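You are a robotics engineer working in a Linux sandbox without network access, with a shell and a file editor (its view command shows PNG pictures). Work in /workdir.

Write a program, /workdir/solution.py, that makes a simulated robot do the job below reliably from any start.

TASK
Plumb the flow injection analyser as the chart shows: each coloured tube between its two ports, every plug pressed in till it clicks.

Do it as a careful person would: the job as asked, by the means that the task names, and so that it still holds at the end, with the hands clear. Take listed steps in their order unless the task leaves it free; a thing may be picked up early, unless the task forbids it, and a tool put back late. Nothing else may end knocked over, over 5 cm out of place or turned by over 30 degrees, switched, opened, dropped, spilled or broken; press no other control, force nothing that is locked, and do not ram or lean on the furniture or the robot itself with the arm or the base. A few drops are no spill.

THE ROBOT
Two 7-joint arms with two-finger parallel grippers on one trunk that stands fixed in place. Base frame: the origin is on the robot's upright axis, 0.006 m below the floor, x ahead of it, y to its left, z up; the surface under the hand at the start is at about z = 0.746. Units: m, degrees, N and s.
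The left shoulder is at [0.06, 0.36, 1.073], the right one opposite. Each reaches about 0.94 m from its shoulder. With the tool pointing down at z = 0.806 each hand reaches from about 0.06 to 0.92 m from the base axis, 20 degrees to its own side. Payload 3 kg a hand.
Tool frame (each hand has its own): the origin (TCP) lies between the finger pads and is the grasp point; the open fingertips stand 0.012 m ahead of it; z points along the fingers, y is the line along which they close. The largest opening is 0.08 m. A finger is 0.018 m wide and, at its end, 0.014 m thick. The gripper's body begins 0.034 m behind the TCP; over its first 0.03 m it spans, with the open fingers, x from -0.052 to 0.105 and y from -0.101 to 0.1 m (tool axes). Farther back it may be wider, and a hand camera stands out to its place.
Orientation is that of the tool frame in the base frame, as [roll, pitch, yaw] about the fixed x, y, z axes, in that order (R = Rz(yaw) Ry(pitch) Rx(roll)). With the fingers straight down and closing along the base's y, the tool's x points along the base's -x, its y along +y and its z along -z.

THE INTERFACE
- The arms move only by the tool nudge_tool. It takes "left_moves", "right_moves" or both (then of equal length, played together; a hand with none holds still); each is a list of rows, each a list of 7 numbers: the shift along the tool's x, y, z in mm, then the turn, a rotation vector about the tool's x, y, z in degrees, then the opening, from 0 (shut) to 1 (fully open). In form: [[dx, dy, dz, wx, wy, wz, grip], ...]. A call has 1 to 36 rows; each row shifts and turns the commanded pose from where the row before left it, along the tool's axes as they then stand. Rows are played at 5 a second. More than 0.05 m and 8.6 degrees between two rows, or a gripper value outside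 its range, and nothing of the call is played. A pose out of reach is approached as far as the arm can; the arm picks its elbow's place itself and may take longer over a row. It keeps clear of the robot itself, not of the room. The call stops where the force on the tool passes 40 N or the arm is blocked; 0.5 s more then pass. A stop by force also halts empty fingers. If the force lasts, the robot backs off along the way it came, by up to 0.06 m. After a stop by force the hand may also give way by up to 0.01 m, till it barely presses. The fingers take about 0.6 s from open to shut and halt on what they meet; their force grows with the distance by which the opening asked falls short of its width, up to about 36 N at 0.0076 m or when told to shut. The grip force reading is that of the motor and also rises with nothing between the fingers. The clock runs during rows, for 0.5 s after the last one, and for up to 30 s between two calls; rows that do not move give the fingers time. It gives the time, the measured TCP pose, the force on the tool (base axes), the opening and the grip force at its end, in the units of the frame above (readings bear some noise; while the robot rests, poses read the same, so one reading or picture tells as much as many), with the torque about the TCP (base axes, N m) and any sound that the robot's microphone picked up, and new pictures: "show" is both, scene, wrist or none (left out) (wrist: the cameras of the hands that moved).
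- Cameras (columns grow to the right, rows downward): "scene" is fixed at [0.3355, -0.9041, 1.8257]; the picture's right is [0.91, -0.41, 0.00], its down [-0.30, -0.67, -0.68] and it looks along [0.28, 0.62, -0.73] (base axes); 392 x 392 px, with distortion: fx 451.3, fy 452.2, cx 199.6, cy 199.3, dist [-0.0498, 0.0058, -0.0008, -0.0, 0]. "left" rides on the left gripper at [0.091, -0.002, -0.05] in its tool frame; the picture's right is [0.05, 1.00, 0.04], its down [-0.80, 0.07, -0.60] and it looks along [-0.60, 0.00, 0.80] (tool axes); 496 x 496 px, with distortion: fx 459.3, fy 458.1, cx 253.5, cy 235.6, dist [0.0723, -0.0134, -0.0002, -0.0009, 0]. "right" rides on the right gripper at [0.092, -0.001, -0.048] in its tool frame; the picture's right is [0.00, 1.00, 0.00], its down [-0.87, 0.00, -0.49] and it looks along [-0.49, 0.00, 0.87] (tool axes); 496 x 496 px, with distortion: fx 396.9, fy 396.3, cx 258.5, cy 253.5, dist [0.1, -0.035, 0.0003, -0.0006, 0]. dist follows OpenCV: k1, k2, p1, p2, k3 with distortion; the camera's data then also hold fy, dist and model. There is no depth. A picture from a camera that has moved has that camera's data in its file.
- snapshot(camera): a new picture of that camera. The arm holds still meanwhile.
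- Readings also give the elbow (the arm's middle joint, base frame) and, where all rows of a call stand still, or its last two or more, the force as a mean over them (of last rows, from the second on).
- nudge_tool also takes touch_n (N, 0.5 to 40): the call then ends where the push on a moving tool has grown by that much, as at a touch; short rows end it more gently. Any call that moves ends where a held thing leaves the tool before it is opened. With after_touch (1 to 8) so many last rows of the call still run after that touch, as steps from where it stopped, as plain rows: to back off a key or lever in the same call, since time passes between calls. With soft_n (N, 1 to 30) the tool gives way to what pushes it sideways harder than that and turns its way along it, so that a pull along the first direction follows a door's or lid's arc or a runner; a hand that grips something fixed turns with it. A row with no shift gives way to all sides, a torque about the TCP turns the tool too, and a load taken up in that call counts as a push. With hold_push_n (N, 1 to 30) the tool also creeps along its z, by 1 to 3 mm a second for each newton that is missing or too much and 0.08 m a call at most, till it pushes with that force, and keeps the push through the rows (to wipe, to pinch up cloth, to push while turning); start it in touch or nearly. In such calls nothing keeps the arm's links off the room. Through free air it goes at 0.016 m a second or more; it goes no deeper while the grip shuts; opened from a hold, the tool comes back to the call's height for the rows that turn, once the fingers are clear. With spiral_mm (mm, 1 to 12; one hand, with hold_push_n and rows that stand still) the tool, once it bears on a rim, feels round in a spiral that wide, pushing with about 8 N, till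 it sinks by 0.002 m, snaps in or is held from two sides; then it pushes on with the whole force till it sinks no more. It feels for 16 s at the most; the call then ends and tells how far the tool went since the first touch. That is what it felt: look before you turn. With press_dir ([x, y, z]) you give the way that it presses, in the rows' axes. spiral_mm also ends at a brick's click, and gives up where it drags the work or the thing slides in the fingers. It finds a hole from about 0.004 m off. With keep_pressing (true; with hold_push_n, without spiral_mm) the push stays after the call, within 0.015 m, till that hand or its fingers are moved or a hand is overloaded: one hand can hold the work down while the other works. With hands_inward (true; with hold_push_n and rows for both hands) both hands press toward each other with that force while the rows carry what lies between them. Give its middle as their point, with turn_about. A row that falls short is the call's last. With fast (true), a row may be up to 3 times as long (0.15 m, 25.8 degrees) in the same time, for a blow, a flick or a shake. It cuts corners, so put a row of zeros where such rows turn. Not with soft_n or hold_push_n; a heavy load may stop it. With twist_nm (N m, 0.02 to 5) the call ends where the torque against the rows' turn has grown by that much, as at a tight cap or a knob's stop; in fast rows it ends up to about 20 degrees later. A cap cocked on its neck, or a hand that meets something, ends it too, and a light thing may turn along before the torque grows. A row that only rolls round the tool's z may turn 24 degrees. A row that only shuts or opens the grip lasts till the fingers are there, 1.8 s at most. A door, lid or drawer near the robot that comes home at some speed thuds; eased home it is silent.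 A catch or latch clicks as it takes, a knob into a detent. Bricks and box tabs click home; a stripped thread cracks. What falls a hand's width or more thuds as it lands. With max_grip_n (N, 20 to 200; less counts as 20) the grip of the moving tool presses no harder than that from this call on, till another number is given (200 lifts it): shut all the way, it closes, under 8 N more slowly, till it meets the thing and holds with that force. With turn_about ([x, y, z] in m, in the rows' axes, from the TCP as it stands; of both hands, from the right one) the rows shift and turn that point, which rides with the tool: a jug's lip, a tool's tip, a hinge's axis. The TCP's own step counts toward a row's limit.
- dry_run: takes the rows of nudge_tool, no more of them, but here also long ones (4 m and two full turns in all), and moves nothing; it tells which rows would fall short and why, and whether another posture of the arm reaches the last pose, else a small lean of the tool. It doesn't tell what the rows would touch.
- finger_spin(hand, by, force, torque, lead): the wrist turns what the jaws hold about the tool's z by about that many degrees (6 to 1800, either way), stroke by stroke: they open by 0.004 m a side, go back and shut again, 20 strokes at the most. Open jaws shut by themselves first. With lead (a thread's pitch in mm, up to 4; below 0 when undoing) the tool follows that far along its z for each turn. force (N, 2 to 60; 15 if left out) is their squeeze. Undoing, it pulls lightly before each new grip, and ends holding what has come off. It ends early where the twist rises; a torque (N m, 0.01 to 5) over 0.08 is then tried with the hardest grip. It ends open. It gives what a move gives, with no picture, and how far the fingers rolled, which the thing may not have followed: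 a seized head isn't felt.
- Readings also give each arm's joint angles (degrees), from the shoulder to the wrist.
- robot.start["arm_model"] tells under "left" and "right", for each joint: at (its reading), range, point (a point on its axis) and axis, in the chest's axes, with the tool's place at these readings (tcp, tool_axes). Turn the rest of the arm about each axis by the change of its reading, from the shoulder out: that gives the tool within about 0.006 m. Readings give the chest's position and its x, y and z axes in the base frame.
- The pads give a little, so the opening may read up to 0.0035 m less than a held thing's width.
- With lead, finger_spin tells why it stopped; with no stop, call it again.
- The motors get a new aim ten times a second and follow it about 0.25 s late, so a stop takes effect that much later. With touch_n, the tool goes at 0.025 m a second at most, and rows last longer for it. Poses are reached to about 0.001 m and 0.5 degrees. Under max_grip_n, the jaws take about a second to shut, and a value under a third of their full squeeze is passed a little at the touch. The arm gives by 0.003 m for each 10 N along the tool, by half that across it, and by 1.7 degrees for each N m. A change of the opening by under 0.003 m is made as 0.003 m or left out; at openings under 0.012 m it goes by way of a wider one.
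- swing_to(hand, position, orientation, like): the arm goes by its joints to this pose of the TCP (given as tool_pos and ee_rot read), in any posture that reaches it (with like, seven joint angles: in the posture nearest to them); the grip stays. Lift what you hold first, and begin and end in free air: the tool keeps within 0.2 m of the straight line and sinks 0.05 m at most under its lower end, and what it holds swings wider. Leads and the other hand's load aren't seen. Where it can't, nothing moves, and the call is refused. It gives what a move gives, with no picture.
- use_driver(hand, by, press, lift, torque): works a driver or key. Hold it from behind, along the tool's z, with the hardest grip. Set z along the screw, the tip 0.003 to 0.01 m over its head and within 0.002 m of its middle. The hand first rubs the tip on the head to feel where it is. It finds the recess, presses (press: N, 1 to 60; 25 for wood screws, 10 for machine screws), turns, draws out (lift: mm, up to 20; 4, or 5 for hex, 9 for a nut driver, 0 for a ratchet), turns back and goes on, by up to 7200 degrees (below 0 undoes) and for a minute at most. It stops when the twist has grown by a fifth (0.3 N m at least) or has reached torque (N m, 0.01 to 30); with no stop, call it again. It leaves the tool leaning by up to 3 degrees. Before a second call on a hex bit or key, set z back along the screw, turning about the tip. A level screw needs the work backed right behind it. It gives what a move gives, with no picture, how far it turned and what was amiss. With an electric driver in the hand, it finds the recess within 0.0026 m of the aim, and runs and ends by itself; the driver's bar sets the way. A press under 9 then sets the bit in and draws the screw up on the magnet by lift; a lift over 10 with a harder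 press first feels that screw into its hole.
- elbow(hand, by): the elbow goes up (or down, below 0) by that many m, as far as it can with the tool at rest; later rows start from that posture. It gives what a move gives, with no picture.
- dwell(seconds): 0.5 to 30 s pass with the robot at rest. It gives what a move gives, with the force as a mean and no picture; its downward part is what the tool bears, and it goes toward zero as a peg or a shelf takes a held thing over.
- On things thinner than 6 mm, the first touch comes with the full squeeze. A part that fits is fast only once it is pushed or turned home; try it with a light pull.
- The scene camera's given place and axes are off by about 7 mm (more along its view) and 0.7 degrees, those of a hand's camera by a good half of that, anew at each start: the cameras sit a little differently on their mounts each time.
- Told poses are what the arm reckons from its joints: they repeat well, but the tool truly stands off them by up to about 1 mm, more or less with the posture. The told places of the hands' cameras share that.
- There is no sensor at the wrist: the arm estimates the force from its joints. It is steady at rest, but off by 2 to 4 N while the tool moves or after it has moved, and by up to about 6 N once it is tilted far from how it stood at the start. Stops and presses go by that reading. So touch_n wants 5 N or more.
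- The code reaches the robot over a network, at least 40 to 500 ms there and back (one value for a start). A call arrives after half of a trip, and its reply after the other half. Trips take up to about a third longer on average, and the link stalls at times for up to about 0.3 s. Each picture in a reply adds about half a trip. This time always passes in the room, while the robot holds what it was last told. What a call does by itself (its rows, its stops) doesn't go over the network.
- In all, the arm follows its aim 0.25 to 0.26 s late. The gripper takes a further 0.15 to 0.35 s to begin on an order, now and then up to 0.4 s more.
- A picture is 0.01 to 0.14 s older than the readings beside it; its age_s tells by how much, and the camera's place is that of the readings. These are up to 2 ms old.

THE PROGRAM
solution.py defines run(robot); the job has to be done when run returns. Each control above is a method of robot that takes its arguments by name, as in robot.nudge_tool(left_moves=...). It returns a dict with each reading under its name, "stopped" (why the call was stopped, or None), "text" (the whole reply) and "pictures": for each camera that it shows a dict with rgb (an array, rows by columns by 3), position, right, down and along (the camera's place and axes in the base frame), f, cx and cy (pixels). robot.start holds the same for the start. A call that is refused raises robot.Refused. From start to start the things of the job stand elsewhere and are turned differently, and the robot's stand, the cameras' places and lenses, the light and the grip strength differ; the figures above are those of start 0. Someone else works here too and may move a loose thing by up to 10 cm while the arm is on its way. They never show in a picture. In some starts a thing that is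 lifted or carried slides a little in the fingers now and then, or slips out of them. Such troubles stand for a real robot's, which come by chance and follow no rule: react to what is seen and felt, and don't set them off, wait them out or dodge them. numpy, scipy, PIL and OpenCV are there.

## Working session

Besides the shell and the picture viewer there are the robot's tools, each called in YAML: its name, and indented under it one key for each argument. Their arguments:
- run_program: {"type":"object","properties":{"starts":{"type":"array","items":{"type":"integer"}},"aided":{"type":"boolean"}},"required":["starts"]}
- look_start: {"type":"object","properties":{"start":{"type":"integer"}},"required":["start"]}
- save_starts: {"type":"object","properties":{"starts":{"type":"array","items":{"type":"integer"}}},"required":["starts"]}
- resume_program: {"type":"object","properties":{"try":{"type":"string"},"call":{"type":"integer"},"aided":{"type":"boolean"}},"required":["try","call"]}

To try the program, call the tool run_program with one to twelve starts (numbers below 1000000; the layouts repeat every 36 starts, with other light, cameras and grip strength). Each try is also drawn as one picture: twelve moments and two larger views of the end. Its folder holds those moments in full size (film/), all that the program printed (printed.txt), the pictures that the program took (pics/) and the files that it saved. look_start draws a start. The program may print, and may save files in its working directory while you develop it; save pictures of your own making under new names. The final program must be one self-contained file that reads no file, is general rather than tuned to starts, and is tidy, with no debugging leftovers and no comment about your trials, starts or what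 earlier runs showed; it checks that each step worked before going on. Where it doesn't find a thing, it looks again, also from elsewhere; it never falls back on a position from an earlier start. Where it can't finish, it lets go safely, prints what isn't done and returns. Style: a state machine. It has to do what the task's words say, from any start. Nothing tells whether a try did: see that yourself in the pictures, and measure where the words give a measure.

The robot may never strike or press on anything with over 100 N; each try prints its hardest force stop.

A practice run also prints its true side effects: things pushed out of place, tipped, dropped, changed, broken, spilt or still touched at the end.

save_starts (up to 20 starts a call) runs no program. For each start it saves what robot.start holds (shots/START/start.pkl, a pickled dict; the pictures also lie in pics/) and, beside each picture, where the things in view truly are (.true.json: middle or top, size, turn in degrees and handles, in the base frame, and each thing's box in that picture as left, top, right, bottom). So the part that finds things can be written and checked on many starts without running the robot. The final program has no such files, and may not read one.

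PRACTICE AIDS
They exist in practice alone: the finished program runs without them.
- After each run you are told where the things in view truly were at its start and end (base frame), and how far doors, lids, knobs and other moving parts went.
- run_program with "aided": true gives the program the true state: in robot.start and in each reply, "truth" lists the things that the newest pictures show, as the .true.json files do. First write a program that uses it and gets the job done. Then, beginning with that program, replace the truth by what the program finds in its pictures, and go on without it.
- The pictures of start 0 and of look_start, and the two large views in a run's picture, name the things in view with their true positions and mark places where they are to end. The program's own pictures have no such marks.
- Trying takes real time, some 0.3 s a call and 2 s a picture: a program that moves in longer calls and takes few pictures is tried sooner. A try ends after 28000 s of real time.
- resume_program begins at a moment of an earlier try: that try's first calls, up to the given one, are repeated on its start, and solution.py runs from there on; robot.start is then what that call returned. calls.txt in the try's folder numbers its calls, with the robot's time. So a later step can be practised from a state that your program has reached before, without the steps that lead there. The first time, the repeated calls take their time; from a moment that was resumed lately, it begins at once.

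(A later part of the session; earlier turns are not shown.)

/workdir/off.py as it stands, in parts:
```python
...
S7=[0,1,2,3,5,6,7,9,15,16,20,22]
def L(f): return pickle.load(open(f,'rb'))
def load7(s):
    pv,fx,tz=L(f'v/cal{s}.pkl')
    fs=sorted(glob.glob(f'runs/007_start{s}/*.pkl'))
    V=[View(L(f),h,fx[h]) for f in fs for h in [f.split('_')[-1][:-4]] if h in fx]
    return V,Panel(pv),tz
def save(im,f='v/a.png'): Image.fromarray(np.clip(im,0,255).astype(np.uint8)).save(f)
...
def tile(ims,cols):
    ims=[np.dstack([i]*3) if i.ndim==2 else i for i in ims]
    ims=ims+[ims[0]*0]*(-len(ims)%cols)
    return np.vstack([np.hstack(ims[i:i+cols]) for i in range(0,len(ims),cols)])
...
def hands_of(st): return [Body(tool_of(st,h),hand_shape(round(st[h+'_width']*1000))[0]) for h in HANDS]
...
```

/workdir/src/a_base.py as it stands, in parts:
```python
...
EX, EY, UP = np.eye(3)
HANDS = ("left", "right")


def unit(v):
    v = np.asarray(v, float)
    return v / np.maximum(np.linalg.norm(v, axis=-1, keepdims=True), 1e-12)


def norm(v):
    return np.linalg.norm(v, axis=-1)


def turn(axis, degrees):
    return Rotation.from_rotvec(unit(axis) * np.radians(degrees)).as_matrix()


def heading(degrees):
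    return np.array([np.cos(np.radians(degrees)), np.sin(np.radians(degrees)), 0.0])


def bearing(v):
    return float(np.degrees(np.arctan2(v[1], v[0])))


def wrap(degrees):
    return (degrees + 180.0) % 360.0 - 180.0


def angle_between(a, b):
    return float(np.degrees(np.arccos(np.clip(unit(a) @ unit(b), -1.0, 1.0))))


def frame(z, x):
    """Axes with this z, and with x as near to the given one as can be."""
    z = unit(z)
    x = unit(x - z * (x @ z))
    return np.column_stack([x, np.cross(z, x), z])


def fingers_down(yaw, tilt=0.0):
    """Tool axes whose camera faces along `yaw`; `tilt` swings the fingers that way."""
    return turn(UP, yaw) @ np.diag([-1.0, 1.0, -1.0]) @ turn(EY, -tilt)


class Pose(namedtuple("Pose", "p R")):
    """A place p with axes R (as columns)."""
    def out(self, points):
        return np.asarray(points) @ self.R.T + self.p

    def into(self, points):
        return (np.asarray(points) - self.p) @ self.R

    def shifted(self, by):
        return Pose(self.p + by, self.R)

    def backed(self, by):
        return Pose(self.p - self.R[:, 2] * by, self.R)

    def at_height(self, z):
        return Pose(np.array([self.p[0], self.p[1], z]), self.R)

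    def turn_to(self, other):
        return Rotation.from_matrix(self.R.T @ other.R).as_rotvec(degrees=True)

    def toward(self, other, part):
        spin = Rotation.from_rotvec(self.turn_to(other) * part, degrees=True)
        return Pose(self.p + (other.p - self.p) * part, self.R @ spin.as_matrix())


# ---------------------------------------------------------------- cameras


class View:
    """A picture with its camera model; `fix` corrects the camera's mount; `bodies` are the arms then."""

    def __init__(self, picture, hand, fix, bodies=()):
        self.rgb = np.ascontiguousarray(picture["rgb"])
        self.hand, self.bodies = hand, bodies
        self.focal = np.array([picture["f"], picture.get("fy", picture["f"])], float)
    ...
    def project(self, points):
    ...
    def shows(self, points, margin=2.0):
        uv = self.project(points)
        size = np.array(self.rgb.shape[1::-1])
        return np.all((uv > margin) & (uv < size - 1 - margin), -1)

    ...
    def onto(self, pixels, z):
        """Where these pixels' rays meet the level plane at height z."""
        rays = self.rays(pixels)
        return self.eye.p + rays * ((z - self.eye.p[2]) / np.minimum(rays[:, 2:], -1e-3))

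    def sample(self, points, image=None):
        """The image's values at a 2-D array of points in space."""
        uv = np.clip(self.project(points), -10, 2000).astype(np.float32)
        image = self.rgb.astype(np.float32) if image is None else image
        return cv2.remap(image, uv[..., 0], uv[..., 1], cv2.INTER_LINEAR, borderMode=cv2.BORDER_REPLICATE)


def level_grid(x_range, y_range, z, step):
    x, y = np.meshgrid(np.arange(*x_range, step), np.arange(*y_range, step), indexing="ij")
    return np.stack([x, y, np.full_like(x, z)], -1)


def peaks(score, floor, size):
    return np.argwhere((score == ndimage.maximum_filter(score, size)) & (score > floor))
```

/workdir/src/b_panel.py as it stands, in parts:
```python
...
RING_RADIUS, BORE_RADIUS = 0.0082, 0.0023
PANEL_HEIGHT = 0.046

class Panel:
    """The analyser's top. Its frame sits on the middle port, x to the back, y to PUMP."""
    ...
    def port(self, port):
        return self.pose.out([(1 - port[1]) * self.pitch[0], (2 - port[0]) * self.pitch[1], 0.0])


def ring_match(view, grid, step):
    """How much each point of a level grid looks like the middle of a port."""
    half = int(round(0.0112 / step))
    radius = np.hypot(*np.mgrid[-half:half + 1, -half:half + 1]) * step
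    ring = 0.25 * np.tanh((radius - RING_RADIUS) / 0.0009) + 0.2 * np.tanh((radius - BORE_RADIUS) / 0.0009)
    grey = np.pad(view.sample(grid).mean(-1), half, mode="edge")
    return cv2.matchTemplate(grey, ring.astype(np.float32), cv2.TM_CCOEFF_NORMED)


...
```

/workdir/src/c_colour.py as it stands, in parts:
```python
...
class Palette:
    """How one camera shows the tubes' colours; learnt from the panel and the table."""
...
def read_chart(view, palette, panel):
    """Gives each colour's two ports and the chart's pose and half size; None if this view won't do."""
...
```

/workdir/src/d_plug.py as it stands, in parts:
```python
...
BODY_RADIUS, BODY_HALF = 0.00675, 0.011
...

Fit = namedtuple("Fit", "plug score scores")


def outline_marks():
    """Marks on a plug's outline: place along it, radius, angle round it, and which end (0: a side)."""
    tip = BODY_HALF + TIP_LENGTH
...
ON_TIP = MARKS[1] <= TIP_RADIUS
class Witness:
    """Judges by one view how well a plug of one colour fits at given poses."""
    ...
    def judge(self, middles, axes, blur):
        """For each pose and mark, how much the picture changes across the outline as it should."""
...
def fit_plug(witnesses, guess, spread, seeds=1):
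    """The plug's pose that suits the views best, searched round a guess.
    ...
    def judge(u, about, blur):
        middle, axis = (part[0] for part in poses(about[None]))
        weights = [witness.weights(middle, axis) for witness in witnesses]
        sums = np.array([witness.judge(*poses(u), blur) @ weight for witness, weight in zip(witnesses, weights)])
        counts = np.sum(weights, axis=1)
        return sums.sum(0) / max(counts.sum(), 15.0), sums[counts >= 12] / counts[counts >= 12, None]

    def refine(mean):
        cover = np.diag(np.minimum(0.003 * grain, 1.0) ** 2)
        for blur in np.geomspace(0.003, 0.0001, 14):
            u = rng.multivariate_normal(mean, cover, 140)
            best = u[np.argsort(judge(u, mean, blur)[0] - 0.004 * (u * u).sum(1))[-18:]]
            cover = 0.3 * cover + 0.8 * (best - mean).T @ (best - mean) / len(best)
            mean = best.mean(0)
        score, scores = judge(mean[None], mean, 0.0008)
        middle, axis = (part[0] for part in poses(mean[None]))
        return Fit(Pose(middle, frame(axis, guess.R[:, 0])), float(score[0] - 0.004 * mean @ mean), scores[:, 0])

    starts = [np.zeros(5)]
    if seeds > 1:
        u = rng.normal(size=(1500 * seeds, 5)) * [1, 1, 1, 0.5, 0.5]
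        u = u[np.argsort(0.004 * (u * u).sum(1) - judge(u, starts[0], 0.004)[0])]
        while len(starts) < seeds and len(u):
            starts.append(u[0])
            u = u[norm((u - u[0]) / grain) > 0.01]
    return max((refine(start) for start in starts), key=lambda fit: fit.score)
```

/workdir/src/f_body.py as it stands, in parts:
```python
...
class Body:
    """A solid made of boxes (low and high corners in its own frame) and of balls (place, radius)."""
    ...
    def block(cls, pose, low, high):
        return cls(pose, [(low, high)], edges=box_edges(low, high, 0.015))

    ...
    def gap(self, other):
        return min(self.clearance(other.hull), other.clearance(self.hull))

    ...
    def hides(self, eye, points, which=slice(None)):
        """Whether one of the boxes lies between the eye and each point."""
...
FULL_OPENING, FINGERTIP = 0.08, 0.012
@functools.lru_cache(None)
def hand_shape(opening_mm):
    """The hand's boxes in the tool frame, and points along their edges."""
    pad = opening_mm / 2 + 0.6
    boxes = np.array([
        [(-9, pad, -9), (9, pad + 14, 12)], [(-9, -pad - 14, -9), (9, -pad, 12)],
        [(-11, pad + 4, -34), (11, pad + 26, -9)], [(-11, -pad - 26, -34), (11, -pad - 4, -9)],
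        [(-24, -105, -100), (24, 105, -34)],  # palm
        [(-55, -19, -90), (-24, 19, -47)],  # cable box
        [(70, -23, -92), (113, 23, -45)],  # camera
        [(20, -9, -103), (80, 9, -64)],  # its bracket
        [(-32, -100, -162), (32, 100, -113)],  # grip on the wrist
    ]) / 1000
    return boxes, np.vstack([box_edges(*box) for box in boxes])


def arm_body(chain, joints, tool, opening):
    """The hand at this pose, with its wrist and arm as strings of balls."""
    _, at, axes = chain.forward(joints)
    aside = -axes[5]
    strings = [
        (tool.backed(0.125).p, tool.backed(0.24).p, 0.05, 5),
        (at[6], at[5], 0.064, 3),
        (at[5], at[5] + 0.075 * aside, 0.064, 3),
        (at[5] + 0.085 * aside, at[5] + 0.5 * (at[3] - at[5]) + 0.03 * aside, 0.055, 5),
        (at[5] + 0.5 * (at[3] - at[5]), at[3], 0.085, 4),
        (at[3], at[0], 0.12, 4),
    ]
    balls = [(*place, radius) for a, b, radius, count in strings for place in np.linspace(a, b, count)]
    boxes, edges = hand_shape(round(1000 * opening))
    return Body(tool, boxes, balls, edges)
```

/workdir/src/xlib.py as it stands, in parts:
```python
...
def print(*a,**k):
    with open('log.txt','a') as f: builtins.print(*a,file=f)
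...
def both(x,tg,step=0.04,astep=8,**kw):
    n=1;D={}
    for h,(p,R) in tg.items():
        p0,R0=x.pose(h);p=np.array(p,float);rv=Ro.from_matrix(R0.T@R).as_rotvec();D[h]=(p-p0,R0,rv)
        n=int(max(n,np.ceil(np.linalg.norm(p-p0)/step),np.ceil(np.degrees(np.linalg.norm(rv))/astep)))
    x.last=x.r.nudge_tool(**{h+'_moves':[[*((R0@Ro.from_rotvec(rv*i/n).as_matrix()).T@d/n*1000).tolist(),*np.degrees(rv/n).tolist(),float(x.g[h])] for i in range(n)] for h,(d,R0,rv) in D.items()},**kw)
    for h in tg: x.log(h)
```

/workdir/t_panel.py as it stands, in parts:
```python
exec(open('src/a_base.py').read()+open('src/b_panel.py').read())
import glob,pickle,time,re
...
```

```bash
cd /workdir; python - <<'E'
s=open('src/a_base.py').read()
a=s.index('    def at_height'); b=s.index('# ---------------------------------------------------------------- cameras')
s=s[:a]+'''    def at_height(self, z):
        return Pose(np.array([self.p[0], self.p[1], z]), self.R)

    def turned(self, axis, degrees):
        """Turned about one of its own axes."""
        return Pose(self.p, self.R @ turn(axis, degrees))

    def then(self, local):
        return Pose(self.out(local.p), self.R @ local.R)

    def inverse(self):
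        return Pose(-self.p @ self.R, self.R.T)

    def step_to(self, other):
        """The shift in mm and the turn that lead to the other pose, in this one's axes."""
        spin = Rotation.from_matrix(self.R.T @ other.R).as_rotvec(degrees=True)
        return np.concatenate([1000 * self.into(other.p), spin])


'''+s[b:]
s=s.replace('HANDS = ("left", "right")\n','HANDS = ("left", "right")\nSIDE = {"left": 1.0, "right": -1.0}\nOTHER = {"left": "right", "right": "left"}\n')
open('src/a_base.py','w').write(s)

s=open('src/f_body.py').read()
s=s.replace('''def hand_shape(opening_mm):''','''def hand_shape(opening_mm, fingers=True):''')
s=s.replace('''    ]) / 1000
''','''    ])[0 if fingers else 4:] / 1000
''').replace('(-11, pad + 4, -34), (11,','(-10, pad + 4, -34), (10,').replace('(-11, -pad - 26, -34), (11,','(-10, -pad - 26, -34), (10,')
s=s.replace('def arm_body(chain, joints, tool, opening):','def arm_body(chain, joints, tool, opening, fingers=True):').replace('hand_shape(round(1000 * opening))','hand_shape(round(1000 * opening), fingers)')
open('src/f_body.py','w').write(s)

s=open('src/d_plug.py').read()
s=s.replace('''    def refine(mean):''','''    def doubt(u):
        return (0.004 * u * u + np.maximum(np.abs(u) - 3.5, 0) ** 2).sum(-1)

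    def refine(mean):''').replace('- 0.004 * (u * u).sum(1))[-18:]','- doubt(u))[-18:]').replace('0.004 * mean @ mean','doubt(mean)').replace('0.004 * (u * u).sum(1) - judge','doubt(u) - judge')
s+='''def find_lying(witness, panel, screens):
    """The plugs of the witness's colour that lie on the table or on the panel, the surest first."""
    view, scale = witness.view, witness.scale
    size = BODY_RADIUS * view.focal[0] / (view.eye.p[2] - panel.table)
    like = witness.image[..., 0]
    blobs = cv2.GaussianBlur(like, (0, 0), 0.7 * size) - cv2.GaussianBlur(like, (0, 0), 2.2 * size)
    spots = peaks(blobs, 0.18, int(2 * size) | 1)
    if not len(spots):
        return []
    low, high = (view.onto(spots[:, ::-1], z + BODY_RADIUS * scale) for z in (panel.table, panel.z))
    places = np.where(panel.covers(high)[:, None], high, low)
    usable = np.all((places[:, :2] > WORK_AREA[0]) & (places[:, :2] < WORK_AREA[1]), axis=1)
    for body in (*view.bodies, *screens):
        usable &= ~body.hides(view.eye.p, places)
    shifts = level_grid((-0.006, 0.007), (-0.006, 0.007), 0.0, 0.003).reshape(-1, 3)
    shifts, axes = map(np.array, zip(*itertools.product(shifts, map(heading, range(0, 180, 15)))))
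    guesses = []
    for place in places[usable]:
        scores = witness.judge(place + shifts, axes, 0.003)[:, ~ON_TIP].mean(1)
        guesses.append((scores.max(), place + shifts[scores.argmax()], axes[scores.argmax()]))
    found = []
    for _, place, axis in sorted(guesses, key=lambda guess: -guess[0])[:4]:
        fit = max((fit_plug([witness], Pose(place, frame(way * axis, UP)), LYING) for way in (1, -1)),
                  key=lambda fit: fit.score)
        if fit.score > SURE and all(norm(fit.plug.p - known.plug.p) > 0.01 for known in found):
            found.append(fit)
    return sorted(found, key=lambda fit: -fit.score)[:2]


def trace_tube(witness, plug, length):
    """Poses along the lying tube from this plug on, 5 mm apart, as far as it shows."""
    place, way = plug.backed(BODY_HALF + 0.006).p, bearing(-plug.R[:, 2])
    lowest = plug.p[2] - BODY_RADIUS + 0.0018
    ahead = np.array([0.003, 0.006, 0.009, 0.012])[:, None]
    poses = []
    while 0.005 * len(poses) < length:
        ways = way + np.arange(-36, 37, 3)
        lines = place + ahead * np.array([heading(way) for way in ways])[:, None]
        seen = witness.view.sample(lines, witness.image)[..., 0].mean(1)
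        if seen.max() < 0.25 or not witness.view.shows(lines).all():
            break
        way = np.average(ways, weights=seen ** 4)
        place = place + 0.005 * heading(way) - UP * min(0.0007, place[2] - lowest)
        poses.append(Pose(place, frame(-heading(way), UP)))
    return poses


'''
s=s.replace('''Fit = namedtuple("Fit", "plug score scores")
''','''Fit = namedtuple("Fit", "plug score scores")
SURE = 0.42  # the score from which a fit is believed
LYING = (0.0005, 0.003, 0.003, 3, 12)
WORK_AREA = np.array([(0.2, -0.75), (1.0, 0.75)])
''')
open('src/d_plug.py','w').write(s)

s=open('src/b_panel.py').read()
s=s.replace('''

def ring_match''','''
    def covers(self, points):
        return np.all(np.abs(self.pose.into(points)[..., :2]) < PANEL_HALF * self.scale, axis=-1)


def ring_match''',1).replace('PANEL_HEIGHT = 0.046','PANEL_HALF, PANEL_HEIGHT = np.array([0.085, 0.18]), 0.046')
open('src/b_panel.py','w').write(s)
E
cat > src/e_kin.py <<'E'
# ---------------------------------------------------------------- arms


class Chain:
    """One arm's kinematics, to foresee which poses it reaches and how it stands there."""

    def __init__(self, model, chest, side):
        self.side = side
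        self.home = np.radians(model["at"])
        self.low, self.high = np.radians(model["range"]).T
        self.points = chest.out(model["point"])
        self.axes = unit(np.array(model["axis"]) @ chest.R.T)
        self.cross = np.array([np.cross(np.eye(3), axis) for axis in self.axes])
        self.tool = Pose(chest.out(model["tcp"]), frame(*np.array(model["tool_axes"])[::-2] @ chest.R.T))

    def forward(self, joints):
        """The tool's pose, and a point and the direction of each joint's axis."""
        by = (joints - self.home)[:, None, None]
        turns = np.eye(3) + np.sin(by) * self.cross + (1 - np.cos(by)) * self.cross @ self.cross
        R, shift = np.eye(3), np.zeros(3)
        points, axes = np.empty((7, 3)), np.empty((7, 3))
        for i in range(7):
            points[i], axes[i] = R @ self.points[i] + shift, R @ self.axes[i]
            R = R @ turns[i]
            shift = points[i] - R @ self.points[i]
        return Pose(R @ self.tool.p + shift, R @ self.tool.R), points, axes

    def solve(self, pose, joints):
        """Joints for this pose, starting from the given ones; None if it is out of reach."""
        for done in range(20):
            tool, points, axes = self.forward(joints)
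            spin = pose.R @ tool.R.T
            miss = np.concatenate([pose.p - tool.p, 0.15 * (spin - spin.T)[[2, 0, 1], [1, 2, 0]]])
            if done and norm(miss) < 0.001:
                return joints if np.trace(spin) > 2 else None
            J = np.vstack([np.cross(axes, tool.p - points).T, 0.3 * axes.T])
            inverse = J.T @ np.linalg.inv(J @ J.T + 1e-4 * np.eye(6))
            drift = 0.5 * (np.clip(joints, self.low + 0.15, self.high - 0.15) - joints)
            drift[2] += 0.3 * (np.radians(8) - joints[2])
            step = inverse @ miss + (drift - inverse @ J @ drift) * (done < 1)
            joints = np.clip(joints + step / max(1.0, np.abs(step).max() / 0.4), self.low, self.high)
        return None

    def reach(self, pose):
        """The joints with which the arm gets from its first posture to this pose, or None."""
        joints = self.home
        for part in (0.25, 0.5, 0.7, 0.9, 1.0):
            if joints is not None:
                joints = self.solve(self.between(self.tool, pose, part), joints)
        return joints

    def ease(self, joints):
        """Degrees left to the nearest limit; a stretched or swung elbow and a straight wrist count too."""
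        room = np.degrees(np.minimum(joints - self.low, self.high - joints)).min()
        swing, elbow, wrist = np.degrees(joints[[2, 3, 5]])
        return float(min(room, 60.0 - abs(swing), elbow - 36.0, max(wrist, 0.0) + 6.0))

    def yaw(self, pose):
        """The yaw that is left once the tool is swung upright, within the wrist's range."""
        z = pose.R[:, 2]
        upright = turn(np.cross(z, -UP), angle_between(z, -UP)) @ pose.R
        middle = bearing(pose.backed(0.15).p - self.points[0]) - self.side * 45.0
        return middle + wrap(bearing(-upright[:, 0]) - middle)

    def between(self, a, b, part):
        """A pose on the way from a to b; the wrist goes round the way that it can."""
        z = unit(a.R[:, 2] + (b.R[:, 2] - a.R[:, 2]) * part)
        yaw = self.yaw(a) * (1 - part) + self.yaw(b) * part
        return Pose(a.p + (b.p - a.p) * part, turn(np.cross(-UP, z), angle_between(z, -UP)) @ fingers_down(yaw))


E
cat > src/g_rig.py <<'E'
# ---------------------------------------------------------------- the robot


class Setback(Exception):
    """A step did not go as planned; the state machine takes stock and goes on."""


FAST, SLOW, CREEP = 0.04, 0.008, 0.001  # metres a row
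TURN_A_ROW, ROWS_A_CALL = 8.2, 36


class Rig:
    """The robot's readings and moves. Every move is first checked against the room and the other arm."""

    def __init__(self, robot):
        self.robot = robot
        self.reply = start = robot.start
        chest = Pose(np.array(start["chest position"]), np.array(start["chest axes"]).T)
        self.chains = {hand: Chain(start["arm_model"][hand], chest, SIDE[hand]) for hand in HANDS}
        self.fixes = {hand: np.zeros(6) for hand in HANDS}
        self.asked = {hand: min(self.width(hand), FULL_OPENING) for hand in HANDS}
        self.floor, self.room = TABLE_GUESS, {}
        self.clicks = 0

    def call(self, control, **arguments):
        try:
            self.reply = getattr(self.robot, control)(**arguments)
        except self.robot.Refused as refusal:
            raise Setback(f"refused: {refusal}") from refusal
        sounds = [line for line in self.reply["text"].splitlines() if line.startswith("heard")]
        self.clicks += any("snap" in line or "click" in line for line in sounds)
        return self.reply["stopped"]

    def pose(self, hand):
        axes = Rotation.from_euler("xyz", self.reply[f"{hand}_ee_rot"], degrees=True).as_matrix()
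        return Pose(np.array(self.reply[f"{hand}_tool_pos"], float), axes)

    def joints(self, hand):
        return np.radians(self.reply[f"{hand}_joint angles"])

    def width(self, hand):
        return float(self.reply[f"{hand}_width"])

    def force(self, hand):
        return np.array(self.reply[f"{hand}_ft_force"], float)

    def body(self, hand):
        return arm_body(self.chains[hand], self.joints(hand), self.pose(hand), self.width(hand))

    def look(self, hand):
        picture = self.robot.snapshot(camera=hand)["pictures"][hand]
        return View(picture, hand, self.fixes[hand], [self.body(each) for each in HANDS])

    def play(self, steps, **options):
        """Sends each hand's steps as rows; gives why they were stopped, if they were."""
        moves = {f"{hand}_moves": [[*map(float, step), self.asked[hand] / FULL_OPENING] for step in rows]
                 for hand, rows in steps.items()}
        for first in range(0, max(map(len, moves.values())), ROWS_A_CALL):
            part = {name: rows[first:first + ROWS_A_CALL] for name, rows in moves.items()}
            stopped = self.call("nudge_tool", **part, **options)
            if stopped:
                return stopped
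        return None

    def jaws(self, hand, opening):
        self.asked[hand] = opening
        self.play({hand: [np.zeros(6)]})

    def shift(self, hand, by, pace, **options):
        """A short, straight and unchecked move, for work in contact."""
        count = max(1, int(np.ceil(norm(by) / pace)))
        pose = self.pose(hand)
        return self.play({hand: [pose.step_to(pose.shifted(by / count))] * count}, **options)

    def paths(self, legs, pace):
        """Each moving hand's pose at every row, through the goals of these legs."""
        stops = {hand: [self.pose(hand)] for leg in legs for hand in leg}
        ends = [0.0]
        for leg in legs:
            rows = 0.01
            for hand, poses in stops.items():
                poses.append(leg.get(hand, poses[-1]))
                way = [self.chains[hand].between(*poses[-2:], part) for part in np.linspace(0, 1, 9)]
                turning = 8 * max(norm(a.step_to(b)[3:]) for a, b in zip(way, way[1:]))
                rows = max(rows, norm(way[-1].p - way[0].p) / pace, turning / TURN_A_ROW)
            ends.append(ends[-1] + rows)
        # Speeding up over four rows, one period of a hanging tube, leaves it without swing.
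        speed = np.convolve(np.ones(int(np.ceil(ends[-1]))), np.ones(4 if pace > SLOW else 1))
        progress = np.interp(np.cumsum(speed) / speed.sum() * ends[-1], ends, range(len(ends)))
        leg_of = np.minimum(progress.astype(int), len(legs) - 1)
        return {hand: [poses[0]] + [self.chains[hand].between(*poses[leg:leg + 2], done - leg)
                                    for leg, done in zip(leg_of, progress)]
                for hand, poses in stops.items()}

    def gaps(self, bodies, moving):
        """The gaps between the arms, and from the moving ones to the table and each thing in the room."""
        gaps = [bodies["left"].gap(bodies["right"])] if len(bodies) == 2 else []
        for hand in moving:
            gaps.append(bodies[hand].lowest() - self.floor + 0.004)
            gaps += [bodies[hand].gap(thing) for thing in self.room.values()]
        return np.array(gaps)

    def is_clear(self, paths, margin):
        """Whether the paths are in reach and keep this margin, or as much of it as their ends do."""
        joints = {hand: self.joints(hand) for hand in paths}
        bodies = {hand: self.body(hand) for hand in HANDS}
        gaps = []
        for poses in zip(*paths.values()):
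            for hand, pose in zip(paths, poses):
                joints[hand] = self.chains[hand].solve(pose, joints[hand])
                if joints[hand] is None:
                    return False
                opening = max(self.width(hand), self.asked[hand])
                bodies[hand] = arm_body(self.chains[hand], joints[hand], pose, opening)
            gaps.append(self.gaps(bodies, paths))
        least = np.minimum(np.clip(gaps[-1], 0.0, margin), gaps[0]) - 0.0015
        return bool(np.all(np.array(gaps) >= least))

    def go(self, *routes, pace=FAST, **options):
        """Takes the first clear one of these routes; a route is a list of goals for one hand or both."""
        for legs in routes:
            paths = self.paths(legs, pace)
            if self.is_clear(paths, pace / 2):
                break
        else:
            raise Setback("no clear way")
        steps = {hand: [a.step_to(b) for a, b in zip(path, path[1:])] for hand, path in paths.items()}
        stopped = self.play(steps, **options)
        if stopped:
            raise Setback(stopped)
        if any(norm(self.pose(hand).p - path[-1].p) > 0.015 for hand, path in paths.items()):
            raise Setback("an arm fell short")

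    def move(self, hand, pose, pace=SLOW, **options):
        self.go([{hand: pose}], pace=pace, **options)

    def travel(self, goals, height=0.0):
        """Takes hands that no tube ties together to their goals, at least this high on the way."""
        def route(detour):
            ends = ({hand: self.pose(hand) for hand in goals}, goals)
            return [{hand: pose.at_height(max(pose.p[2], height)).shifted(np.multiply(detour, [1, SIDE[hand], 1]))
                     for hand, pose in poses.items()} for poses in ends] + [goals]

        detours = [(0, 0, 0), (0, 0.06, 0.03), (0, 0, 0.08), (-0.06, 0.12, 0.06), (-0.12, 0, 0.05),
                   (0.08, 0.05, 0.1), (0, 0.22, 0.1)]
        self.go(*map(route, detours))

    def strain(self, poses, opening=0.03, fingers=True):
        """How awkward it is to hold one hand or both at these poses; infinite if it can't be done."""
        cost, bodies = 0.0, {}
        for hand, pose in poses.items():
            chain = self.chains[hand]
            joints = chain.reach(pose)
            if joints is None or chain.ease(joints) < 5:
                return np.inf
            cost += (max(0.0, 24 - chain.ease(joints)) / 10) ** 2
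            bodies[hand] = arm_body(chain, joints, pose, opening, fingers)
        gaps = self.gaps(bodies, poses)
        return np.inf if gaps.min() < 0.003 else cost + float(np.sum((np.maximum(0.018 - gaps, 0) / 0.01) ** 2))


def cheapest(options, strain):
    """The (cost, option) with the least sum of its own cost and its strain; (inf, None) if none works."""
    best = (np.inf, None)
    for cost, option in sorted(options, key=lambda pair: pair[0]):
        if cost >= best[0] - 0.2:
            break
        best = min(best, (cost + strain(option), option), key=lambda pair: pair[0])
    return best


E
grep -n "" runs/009_start0/calls.txt | sed -n '20,30p' | cut -c1-200; grep -h -E "heard|touch" runs/009_start0/log.txt | cut -c1-420 | head
```

```text
20:20 27.9 s snapshot
21:21 29.3 s nudge_tool
22:22 29.4 s snapshot
23:23 29.5 s snapshot
24:24 31.1 s nudge_tool
25:25 33.1 s nudge_tool
26:26 34.4 s nudge_tool
27:27 34.5 s snapshot
28:28 35.5 s nudge_tool
29:29 38.6 s nudge_tool
30:30 38.7 s snapshot
[117s t=82.2]  left [0.6253, -0.0203, 0.8093] [-179.9, 0.0, 160.1] F [-1.4, 1.4, 1.8] w 0.0126 36.0 ['the left tool went since the first touch: [-0.0028, -0.0011, -0.0091]', 'heard: snap', 'stopped in row 4 (left hand): it sank and bears again, or is held from two sides; the commanded pose is now the measured one'] [37, 43, -3, 95, 4, 42, 12]
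[125s t=85.6]  left [0.6257, -0.0203, 0.8337] [-179.9, 0.0, 160.1] F [-0.3, -0.3, 0.0] w 0.0126 35.8 ['heard: pop'] [37, 40, -4, 96, 4, 44, 12]
[146s t=94.6]  left [0.6274, -0.0211, 0.8126] [-179.9, 0.2, 159.9] F [-0.7, -0.1, 0.6] w 0.0126 35.7 ['the left tool went since the first touch: [0.0019, 0.0026, -0.0056]', 'stopped in row 4 (left hand): it sank and bears again, or is held from two sides; the commanded pose is now the measured one'] [37, 43, -3, 95, 3, 42, 12]
```

```bash
cd /workdir; python - <<'E'
s=open('src/b_panel.py').read()
s=s.replace('PANEL_HALF, PANEL_HEIGHT','TABLE_GUESS = 0.74\nPANEL_HALF, PANEL_HEIGHT',1)
open('src/b_panel.py','w').write(s)
E
cat > src/h_plan.py <<'E'
# ---------------------------------------------------------------- grips and plans

# A grip is the tool's pose in the plug's frame. Its slant tips the tool toward its camera.
Hold = namedtuple("Hold", "kind grip hang")
Seat = namedtuple("Seat", "port yaw slant")
Plan = namedtuple("Plan", "cost fitter helper seats")

SPREAD_APART = 12.0  # the helper's slant over the fitter's, which keeps the two hands apart
TETHER = 0.165  # how far a held plug may be from the seated one
BACK_LIMIT = 0.955  # the bottles stand beyond this x


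def rear_grip(slant):
    """From behind, in line with the plug."""
    back = 0.0045 + 0.006 * abs(np.sin(np.radians(slant)))
    return Pose(-back * UP, turn(EY, -slant)).backed(0.0055)


def cross_grip(along, slant, depth=0.006):
    """Across the plug, this far toward its tip, with the camera on the tip's side."""
    return Pose(along * UP, turn(EY, -90 - slant)).backed(depth)


def front_grip(slant, scale):
    return cross_grip(BODY_HALF * scale + 0.002 + 0.003 * np.sin(np.radians(slant)), slant, 0.005)


def slant_of(grip):
    """The slant of a grip across the plug."""
    return float(np.degrees(np.arctan2(-grip.R[2, 2], grip.R[2, 0])))


def furnish(panel, chart=None, chart_half=None):
    """The fixed things that the arms keep clear of."""
    k = panel.scale
    room = {
        "analyser": Body.block(panel.pose, k * np.array([*-PANEL_HALF, -PANEL_HEIGHT]), [*k * PANEL_HALF, -0.004]),
        "modules": Body.block(panel.pose, k * np.array([0.088, -0.178, -0.046]), k * np.array([0.144, 0.178, 0.036])),
        "pump": Body.block(panel.pose, k * np.array([0.092, 0.115, 0.0]), k * np.array([0.14, 0.165, 0.044])),
        "back": Body(Pose(UP * panel.table, np.eye(3)), [((BACK_LIMIT, -1, 0), (2, 1, 0.2))]),
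    }
    if chart is not None:
        room["chart"] = Body.block(chart, -chart_half - 0.01, chart_half + 0.01)
    return room


class Planner:
    """Chooses the hands' poses for the steps in which they work together."""

    def __init__(self, rig, panel):
        self.rig, self.panel = rig, panel
        self.clearing = np.array([0.45, 0.0, panel.table + 0.38])  # free air in front of the analyser

    def seated(self, port, yaw):
        """The pose of a plug that is home in this port."""
        return Pose(self.panel.port(port) + UP * BODY_HALF * self.panel.scale, fingers_down(yaw))

    def seat(self, fitter, port, facing, slants):
        """The best way to stand over a port, with the tube leaving the hand toward `facing`."""
        options = [((off / 45) ** 2 + abs(slant) / 6, Seat(port, facing + off, slant))
                   for off in range(-105, 106, 15) for slant in slants]
        return cheapest(options, lambda seat: self.rig.strain(
            {fitter: self.seated(port, seat.yaw).then(rear_grip(seat.slant))}))

    def meeting(self, fitter, helper_grip, slant, first=None):
        """The best (plug, helper) poses for a handover: in the clearing, or beside the first seat."""
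        helper, side = OTHER[fitter], SIDE[fitter]
        options = []
        for off, tilt, roll in itertools.product((0, -20, 20, -40), (58, 48, 68), (20, 0, 35)):
            yaw = side * (90 + off)
            place = self.clearing
            if first is not None:
                place = self.panel.port(first.port) - 0.1 * heading(yaw) + 0.125 * UP
            plug = Pose(place, fingers_down(yaw, -tilt - slant))
            cost = abs(off) / 30 + abs(tilt - 58) / 20 + abs(roll - 20) / 40
            options.append((cost, (plug, plug.turned(UP, -side * roll).then(helper_grip))))

        def strain(option):
            plug, waiting = option
            cost = self.rig.strain({fitter: plug.then(rear_grip(slant)), helper: waiting}, fingers=False)
            if first is not None and cost < np.inf:
                pressing = self.seated(first.port, first.yaw).then(rear_grip(first.slant))
                cost += max(self.rig.strain({fitter: pressing.shifted(UP * lift), helper: waiting})
                            for lift in (0.02, 0.12))
            return cost

        return cheapest(options, strain)

    def link(self, fitter, ports):
        """The best plan for this hand to fit a tube between these ports."""
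        best = Plan(np.inf, fitter, OTHER[fitter], None)
        slants = (0, 8, -8, 14, -14, 20, -20)
        for one, two in (ports, ports[::-1]):
            places = np.array([self.panel.port(one), self.panel.port(two)])
            if norm(places[:, :2] - self.rig.chains[fitter].points[0, :2]).max() > 0.86:
                continue
            cost_one, first = self.seat(fitter, one, -90 * SIDE[fitter], slants)
            cost_two, second = self.seat(fitter, two, bearing(places[0] - places[1]), slants)
            if cost_one + cost_two < best.cost:
                grip = front_grip(max(second.slant, 0) + SPREAD_APART, self.panel.scale)
                cost = cost_one + cost_two + self.meeting(fitter, grip, second.slant, first)[0]
                best = min(best, best._replace(cost=cost, seats=(first, second)), key=lambda plan: plan.cost)
        return best


E
cat > t_plan.py <<'E'
from off import *
class R: start=L('shots/0/start.pkl')
rig=Rig(R)
P=L('v/panels.pkl')
for s in map(int,sys.argv[1:]):
    p=Panel(P[s]); rig.floor=p.table; rig.room=furnish(p); pl=Planner(rig,p)
    print(s,p.values[:4])
    CH={'b':((0,0),(1,0)),'y':((0,1),(1,1)),'r':((0,2),(2,1)),'g':((1,2),(2,0)),'o':((2,2),(3,0)),'p':((3,1),(4,0)),'k':((4,1),(4,2))}
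    for c,ports in CH.items():
        t=time.time();r=[pl.link(h,ports) for h in HANDS]
        print('  ',c,' | '.join(f'{q.cost:5.1f} '+(' '.join(f'{x.port[0]}{x.port[1]}:{wrap(x.yaw):4.0f}/{x.slant:3d}' for x in q.seats) if q.seats else ' '*23) for q in r),'%.1fs'%(time.time()-t))
E
python t_plan.py 0 1 6 7 11 20 22
```

```text
0 [  0.6716  -0.0359   0.7914 -19.2014]
   b   5.5 10: -45/  0 00: -34/  0 |   7.7 10: 135/  0 00:-169/-14 2.2s
   y   1.0 01: -75/  0 11:  56/  0 |   2.5 11:  75/  0 01:-139/ -8 0.3s
   r   0.5 21: -90/  0 02: -90/  0 |   0.5 02:  90/  0 21:  90/  0 0.1s
   g   0.9 12: -90/  0 20: 141/  0 |   0.9 12:  90/  0 20: 141/  0 0.2s
   o   2.1 22: -90/  0 30: 141/ -8 |   0.9 22:  90/  0 30: 141/  0 0.3s
   p   3.5 31: -90/  0 40: 136/-14 |   1.5 31:  90/  0 40: 136/  0 0.5s
   k   0.5 41: -90/  0 42: -19/  0 |   0.5 41:  90/  0 42: -19/  0 0.1s
1 [ 0.6322  0.1227  0.785  -0.3081]
   b   8.1 10:-165/  0 00: -15/  0 |   inf                         2.0s
   y   0.9 11: -90/  0 01: -90/  0 |   6.1 11:  90/  8 01:-120/-20 1.0s
   r   0.6 21: -90/  0 02: -71/  0 |   3.4 21:  90/  0 02:-116/ -8 0.5s
   g   0.9 12: -90/  0 20: 160/  0 |   1.4 12:  90/  0 20: 160/  0 0.4s
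   o   0.9 22: -90/  0 30: 160/  0 |   0.9 22:  90/  0 30: 160/  0 0.3s
   p   1.6 31: -90/  0 40: 170/  0 |   1.6 31:  90/  0 40: 170/  0 0.4s
   k   0.6 41: -90/  0 42:  -0/  0 |   0.6 41:  90/  0 42:  -0/  0 0.1s
6 [  0.6062   0.036    0.7778 -27.9869]
   b   4.6 00: -45/  0 10: -13/  0 |   7.0 10: 135/  0 00:-178/-14 1.6s
   y   0.7 01: -75/  0 11:  62/  0 |   2.6 11:  90/  0 01:-133/ -8 0.3s
   r   0.6 21: -90/  0 02: -98/  0 |   0.9 02:  90/  0 21:  82/  0 0.1s
   g   1.0 12: -90/  0 20: 132/  0 |   1.0 12:  90/  0 20: 132/  0 0.2s
   o   1.0 22: -90/  0 30: 132/  0 |   1.0 22:  90/  0 30: 132/  0 0.2s
   p   1.6 31: -90/  0 40: 143/  0 |   1.6 31:  90/  0 40: 143/  0 0.2s
   k   0.6 41: -90/  0 42: -28/  0 |   0.6 41:  90/  0 42: -28/  0 0.1s
7 [ 0.6708  0.012   0.7875 18.9393]
   b   5.6 10:-135/  0 00:   4/  0 |   6.4 00:  45/  8 10:  34/  0 1.1s
   y   0.9 11: -90/  0 01: -71/  0 |   0.9 01:  75/  0 11: 109/  0 0.2s
   r   0.6 21: -90/  0 02: -51/  0 |   0.6 02:  90/  0 21: 129/  0 0.1s
   g   1.0 12: -90/  0 20: 179/  0 |   1.0 12:  90/  0 20: 179/  0 0.2s
   o   1.4 22: -90/  0 30: 179/  0 |   1.0 22:  90/  0 30: 179/  0 0.2s
   p   4.9 31: -90/  0 40: 175/-20 |   1.6 31:  90/  0 40:-170/  0 0.8s
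   k   3.2 42: -90/  0 41: 169/ -8 |   0.6 41:  90/  0 42:  19/  0 0.3s
11 [ 0.6521 -0.1001  0.785  32.4712]
   b   4.9 00:-135/  0 10:  47/  0 |   4.6 00:  45/  0 10:  47/  0 0.7s
   y   0.8 01:-105/  0 11: 122/  0 |   0.8 01:  75/  0 11: 122/  0 0.2s
   r   0.7 02: -90/  0 21: 142/  0 |   0.7 02:  90/  0 21: 142/  0 0.2s
   g   1.2 12: -90/  0 20:-153/  0 |   1.2 12:  90/  0 20:-153/  0 0.2s
   o   5.0 22: -90/  0 30:-168/-20 |   1.1 22:  90/  0 30:-153/  0 0.9s
   p   inf                         |   1.7 31:  90/  0 40:-157/  0 0.1s
   k   inf                         |   0.8 42:  90/  0 41:-163/  0 0.1s
20 [ 0.7123 -0.1322  0.7932  0.5735]
   b  11.4 00:-165/  0 10: 151/-14 |  11.7 00:  15/  0 10:  16/  0 3.6s
   y   1.0 11: -90/  0 01: -89/  0 |   0.9 01:  90/  0 11:  91/  0 0.2s
   r   3.1 02: -90/  0 21: 125/ -8 |   0.6 02:  90/  0 21: 110/  0 0.3s
   g   6.3 12: -90/  0 20: 161/-20 |   0.9 12:  90/  0 20: 161/  0 0.9s
   o   inf                         |   0.9 22:  90/  0 30: 161/  0 0.2s
   p   inf                         |   2.1 31:  90/  0 40: 171/  0 0.2s
   k   inf                         |   0.6 42:  90/  0 41:-179/  0 0.1s
22 [ 0.7536 -0.0222  0.7756  3.6996]
   b   9.8 00:-165/  0 10: 169/ -8 |   inf                         1.6s
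   y   1.0 11: -90/  0 01: -86/  0 |   6.6 11:  75/  8 01:-131/-14 1.0s
   r   2.2 02: -90/  0 21: 128/  0 |   1.8 21:  90/  0 02: -67/  0 0.6s
   g   4.1 12: -90/  0 20: 164/-14 |   3.4 12:  90/  0 20: 164/-14 1.1s
   o   inf                         |   2.1 22:  90/  0 30: 164/ -8 0.3s
   p   inf                         |   2.1 31:  90/  0 40: 159/  0 0.2s
   k   inf                         |   0.6 42:  90/  0 41:-176/  0 0.1s
```

```bash
cd /workdir; cat > t_lying.py <<'E'
from off import *
ims=[]
BG={'red':(255,0,0),'orange':(255,128,0),'yellow':(255,255,0),'green':(0,255,0),'blue':(0,128,255),'purple':(255,0,255),'black':(255,255,255)}
for s in S7:
    V,p,tz=load7(s)
    fs=sorted(glob.glob(f'runs/007_start{s}/*.pkl'))
    pal={h:Palette([v for v in V if v.hand==h],p) for h in HANDS}
    ch=next(filter(None,[read_chart(v,pal[v.hand],p) for v in V[2:4]]),(None,None,None))
    room=furnish(p,*ch[1:]); t=time.time(); out=[]
    for v,f in zip(V[:2],fs):
        v.bodies=hands_of(L(f)['state']); im=v.rgb.copy()
        for c in COLOURS:
            w=Witness(v,pal[v.hand],c,p.scale)
            r=find_lying(w,p,[room[n] for n in room if n!='back'])
            ln=[]
            for x in r:
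                a,b=v.project([x.plug.p,x.plug.backed(-.04).p]).astype(int).tolist(); cv2.line(im,a,b,BG[c],1)
                tr=trace_tube(w,x.plug,0.3)
                for q in tr[:44:2]: cv2.circle(im,v.project(q.p).round().astype(int).tolist(),0,(255,255,255),-1)
                if len(r)==2 and tr:
                    o=r[x is r[0]].plug.backed(.017).p; d=norm(np.array([q.p for q in tr])-o)
                    if d.min()<.008: ln.append(5*int(d.argmin()+1))
            if r: out.append(c[:3]+':'+','.join('%.2f'%x.score for x in r)+str(ln))
        ims.append(im)
    print(s,round(p.scale,2),' '.join(out),'%.1fs'%(time.time()-t))
save(tile(ims[:12],4));save(tile(ims[12:],4),'v/b.png')
E
python t_lying.py
```

```text
0 0.98 red:0.86,0.86[210, 210] gre:0.81,0.81[210, 210] pur:0.85,0.82[205, 205] bla:0.61,0.61[] ora:0.78,0.69[205, 205] yel:0.75,0.71[205, 205] blu:0.88,0.79[] 3.0s
1 0.97 red:0.80,0.80[210, 210] ora:0.80[] gre:0.77,0.75[] blu:0.86,0.84[] pur:0.77,0.77[] bla:0.78,0.77[] ora:0.82,0.79[205, 205] yel:0.73,0.70[205, 205] blu:0.88,0.85[210] bla:0.54[] 3.6s
2 0.95 red:0.83,0.78[210, 210] gre:0.80,0.79[210, 210] pur:0.78,0.77[205, 205] bla:0.70,0.68[210, 210] red:0.51,0.49[] ora:0.73,0.70[205, 205] yel:0.68,0.67[205, 205] gre:0.46,0.42[] blu:0.80,0.74[] bla:0.63[] 3.7s
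3 0.93 red:0.84,0.80[210, 210] gre:0.78,0.78[210, 210] blu:0.63[] pur:0.84,0.83[205, 205] bla:0.70,0.70[210, 210] ora:0.71,0.70[205, 205] yel:0.73,0.70[205, 205] blu:0.85,0.85[210, 210] 3.4s
5 0.93 red:0.73,0.72[] gre:0.76,0.75[210, 210] pur:0.68,0.67[205, 205] bla:0.68,0.47[] red:0.57,0.54[205, 205] ora:0.82,0.78[205, 205] yel:0.71,0.67[205, 205] blu:0.82,0.72[210] 3.3s
6 0.96 red:0.83,0.79[210, 210] gre:0.81,0.78[210, 210] blu:0.50[] pur:0.81,0.80[205, 205] bla:0.72,0.71[] ora:0.74,0.69[205, 205] yel:0.69,0.67[205, 205] blu:0.89,0.89[210, 210] 3.1s
7 0.96 red:0.78,0.77[210, 210] gre:0.79,0.78[205, 205] pur:0.83,0.77[205, 205] bla:0.70,0.64[75] ora:0.63,0.63[205, 205] yel:0.69,0.67[205, 205] blu:0.72,0.71[] bla:0.53,0.43[] 2.9s
9 0.94 red:0.81,0.77[210, 210] gre:0.79,0.78[210, 210] pur:0.81,0.79[] bla:0.64,0.63[210, 210] ora:0.70,0.70[205, 205] yel:0.69,0.67[205, 205] blu:0.84,0.84[210, 210] 3.1s
15 0.92 red:0.83,0.82[205, 205] gre:0.88,0.87[205, 205] pur:0.84,0.84[205, 205] bla:0.75,0.73[] ora:0.80,0.78[205, 205] yel:0.79,0.74[205, 205] blu:0.88,0.88[210, 210] 2.7s
16 0.94 red:0.85,0.85[210, 210] gre:0.88,0.86[210, 210] blu:0.97,0.91[] pur:0.91,0.89[205, 205] bla:0.65,0.64[210, 210] ora:0.76,0.75[205, 205] yel:0.72,0.71[205, 205] blu:0.85,0.83[210, 210] bla:0.50,0.44[] 3.0s
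20 0.96 red:0.86,0.85[210, 210] gre:0.83,0.83[210, 210] pur:0.85,0.84[205, 205] bla:0.70,0.67[210, 210] red:0.90[] ora:0.81,0.78[] yel:0.72,0.69[205, 205] gre:0.53,0.49[] blu:0.85,0.84[210, 210] 3.4s
22 0.97 red:0.80,0.77[210, 210] gre:0.76,0.74[210, 210] pur:0.82,0.78[205, 205] bla:0.59,0.51[] ora:0.77,0.74[205, 205] yel:0.70,0.64[205, 205] blu:0.71,0.69[210, 210] 2.8s
```

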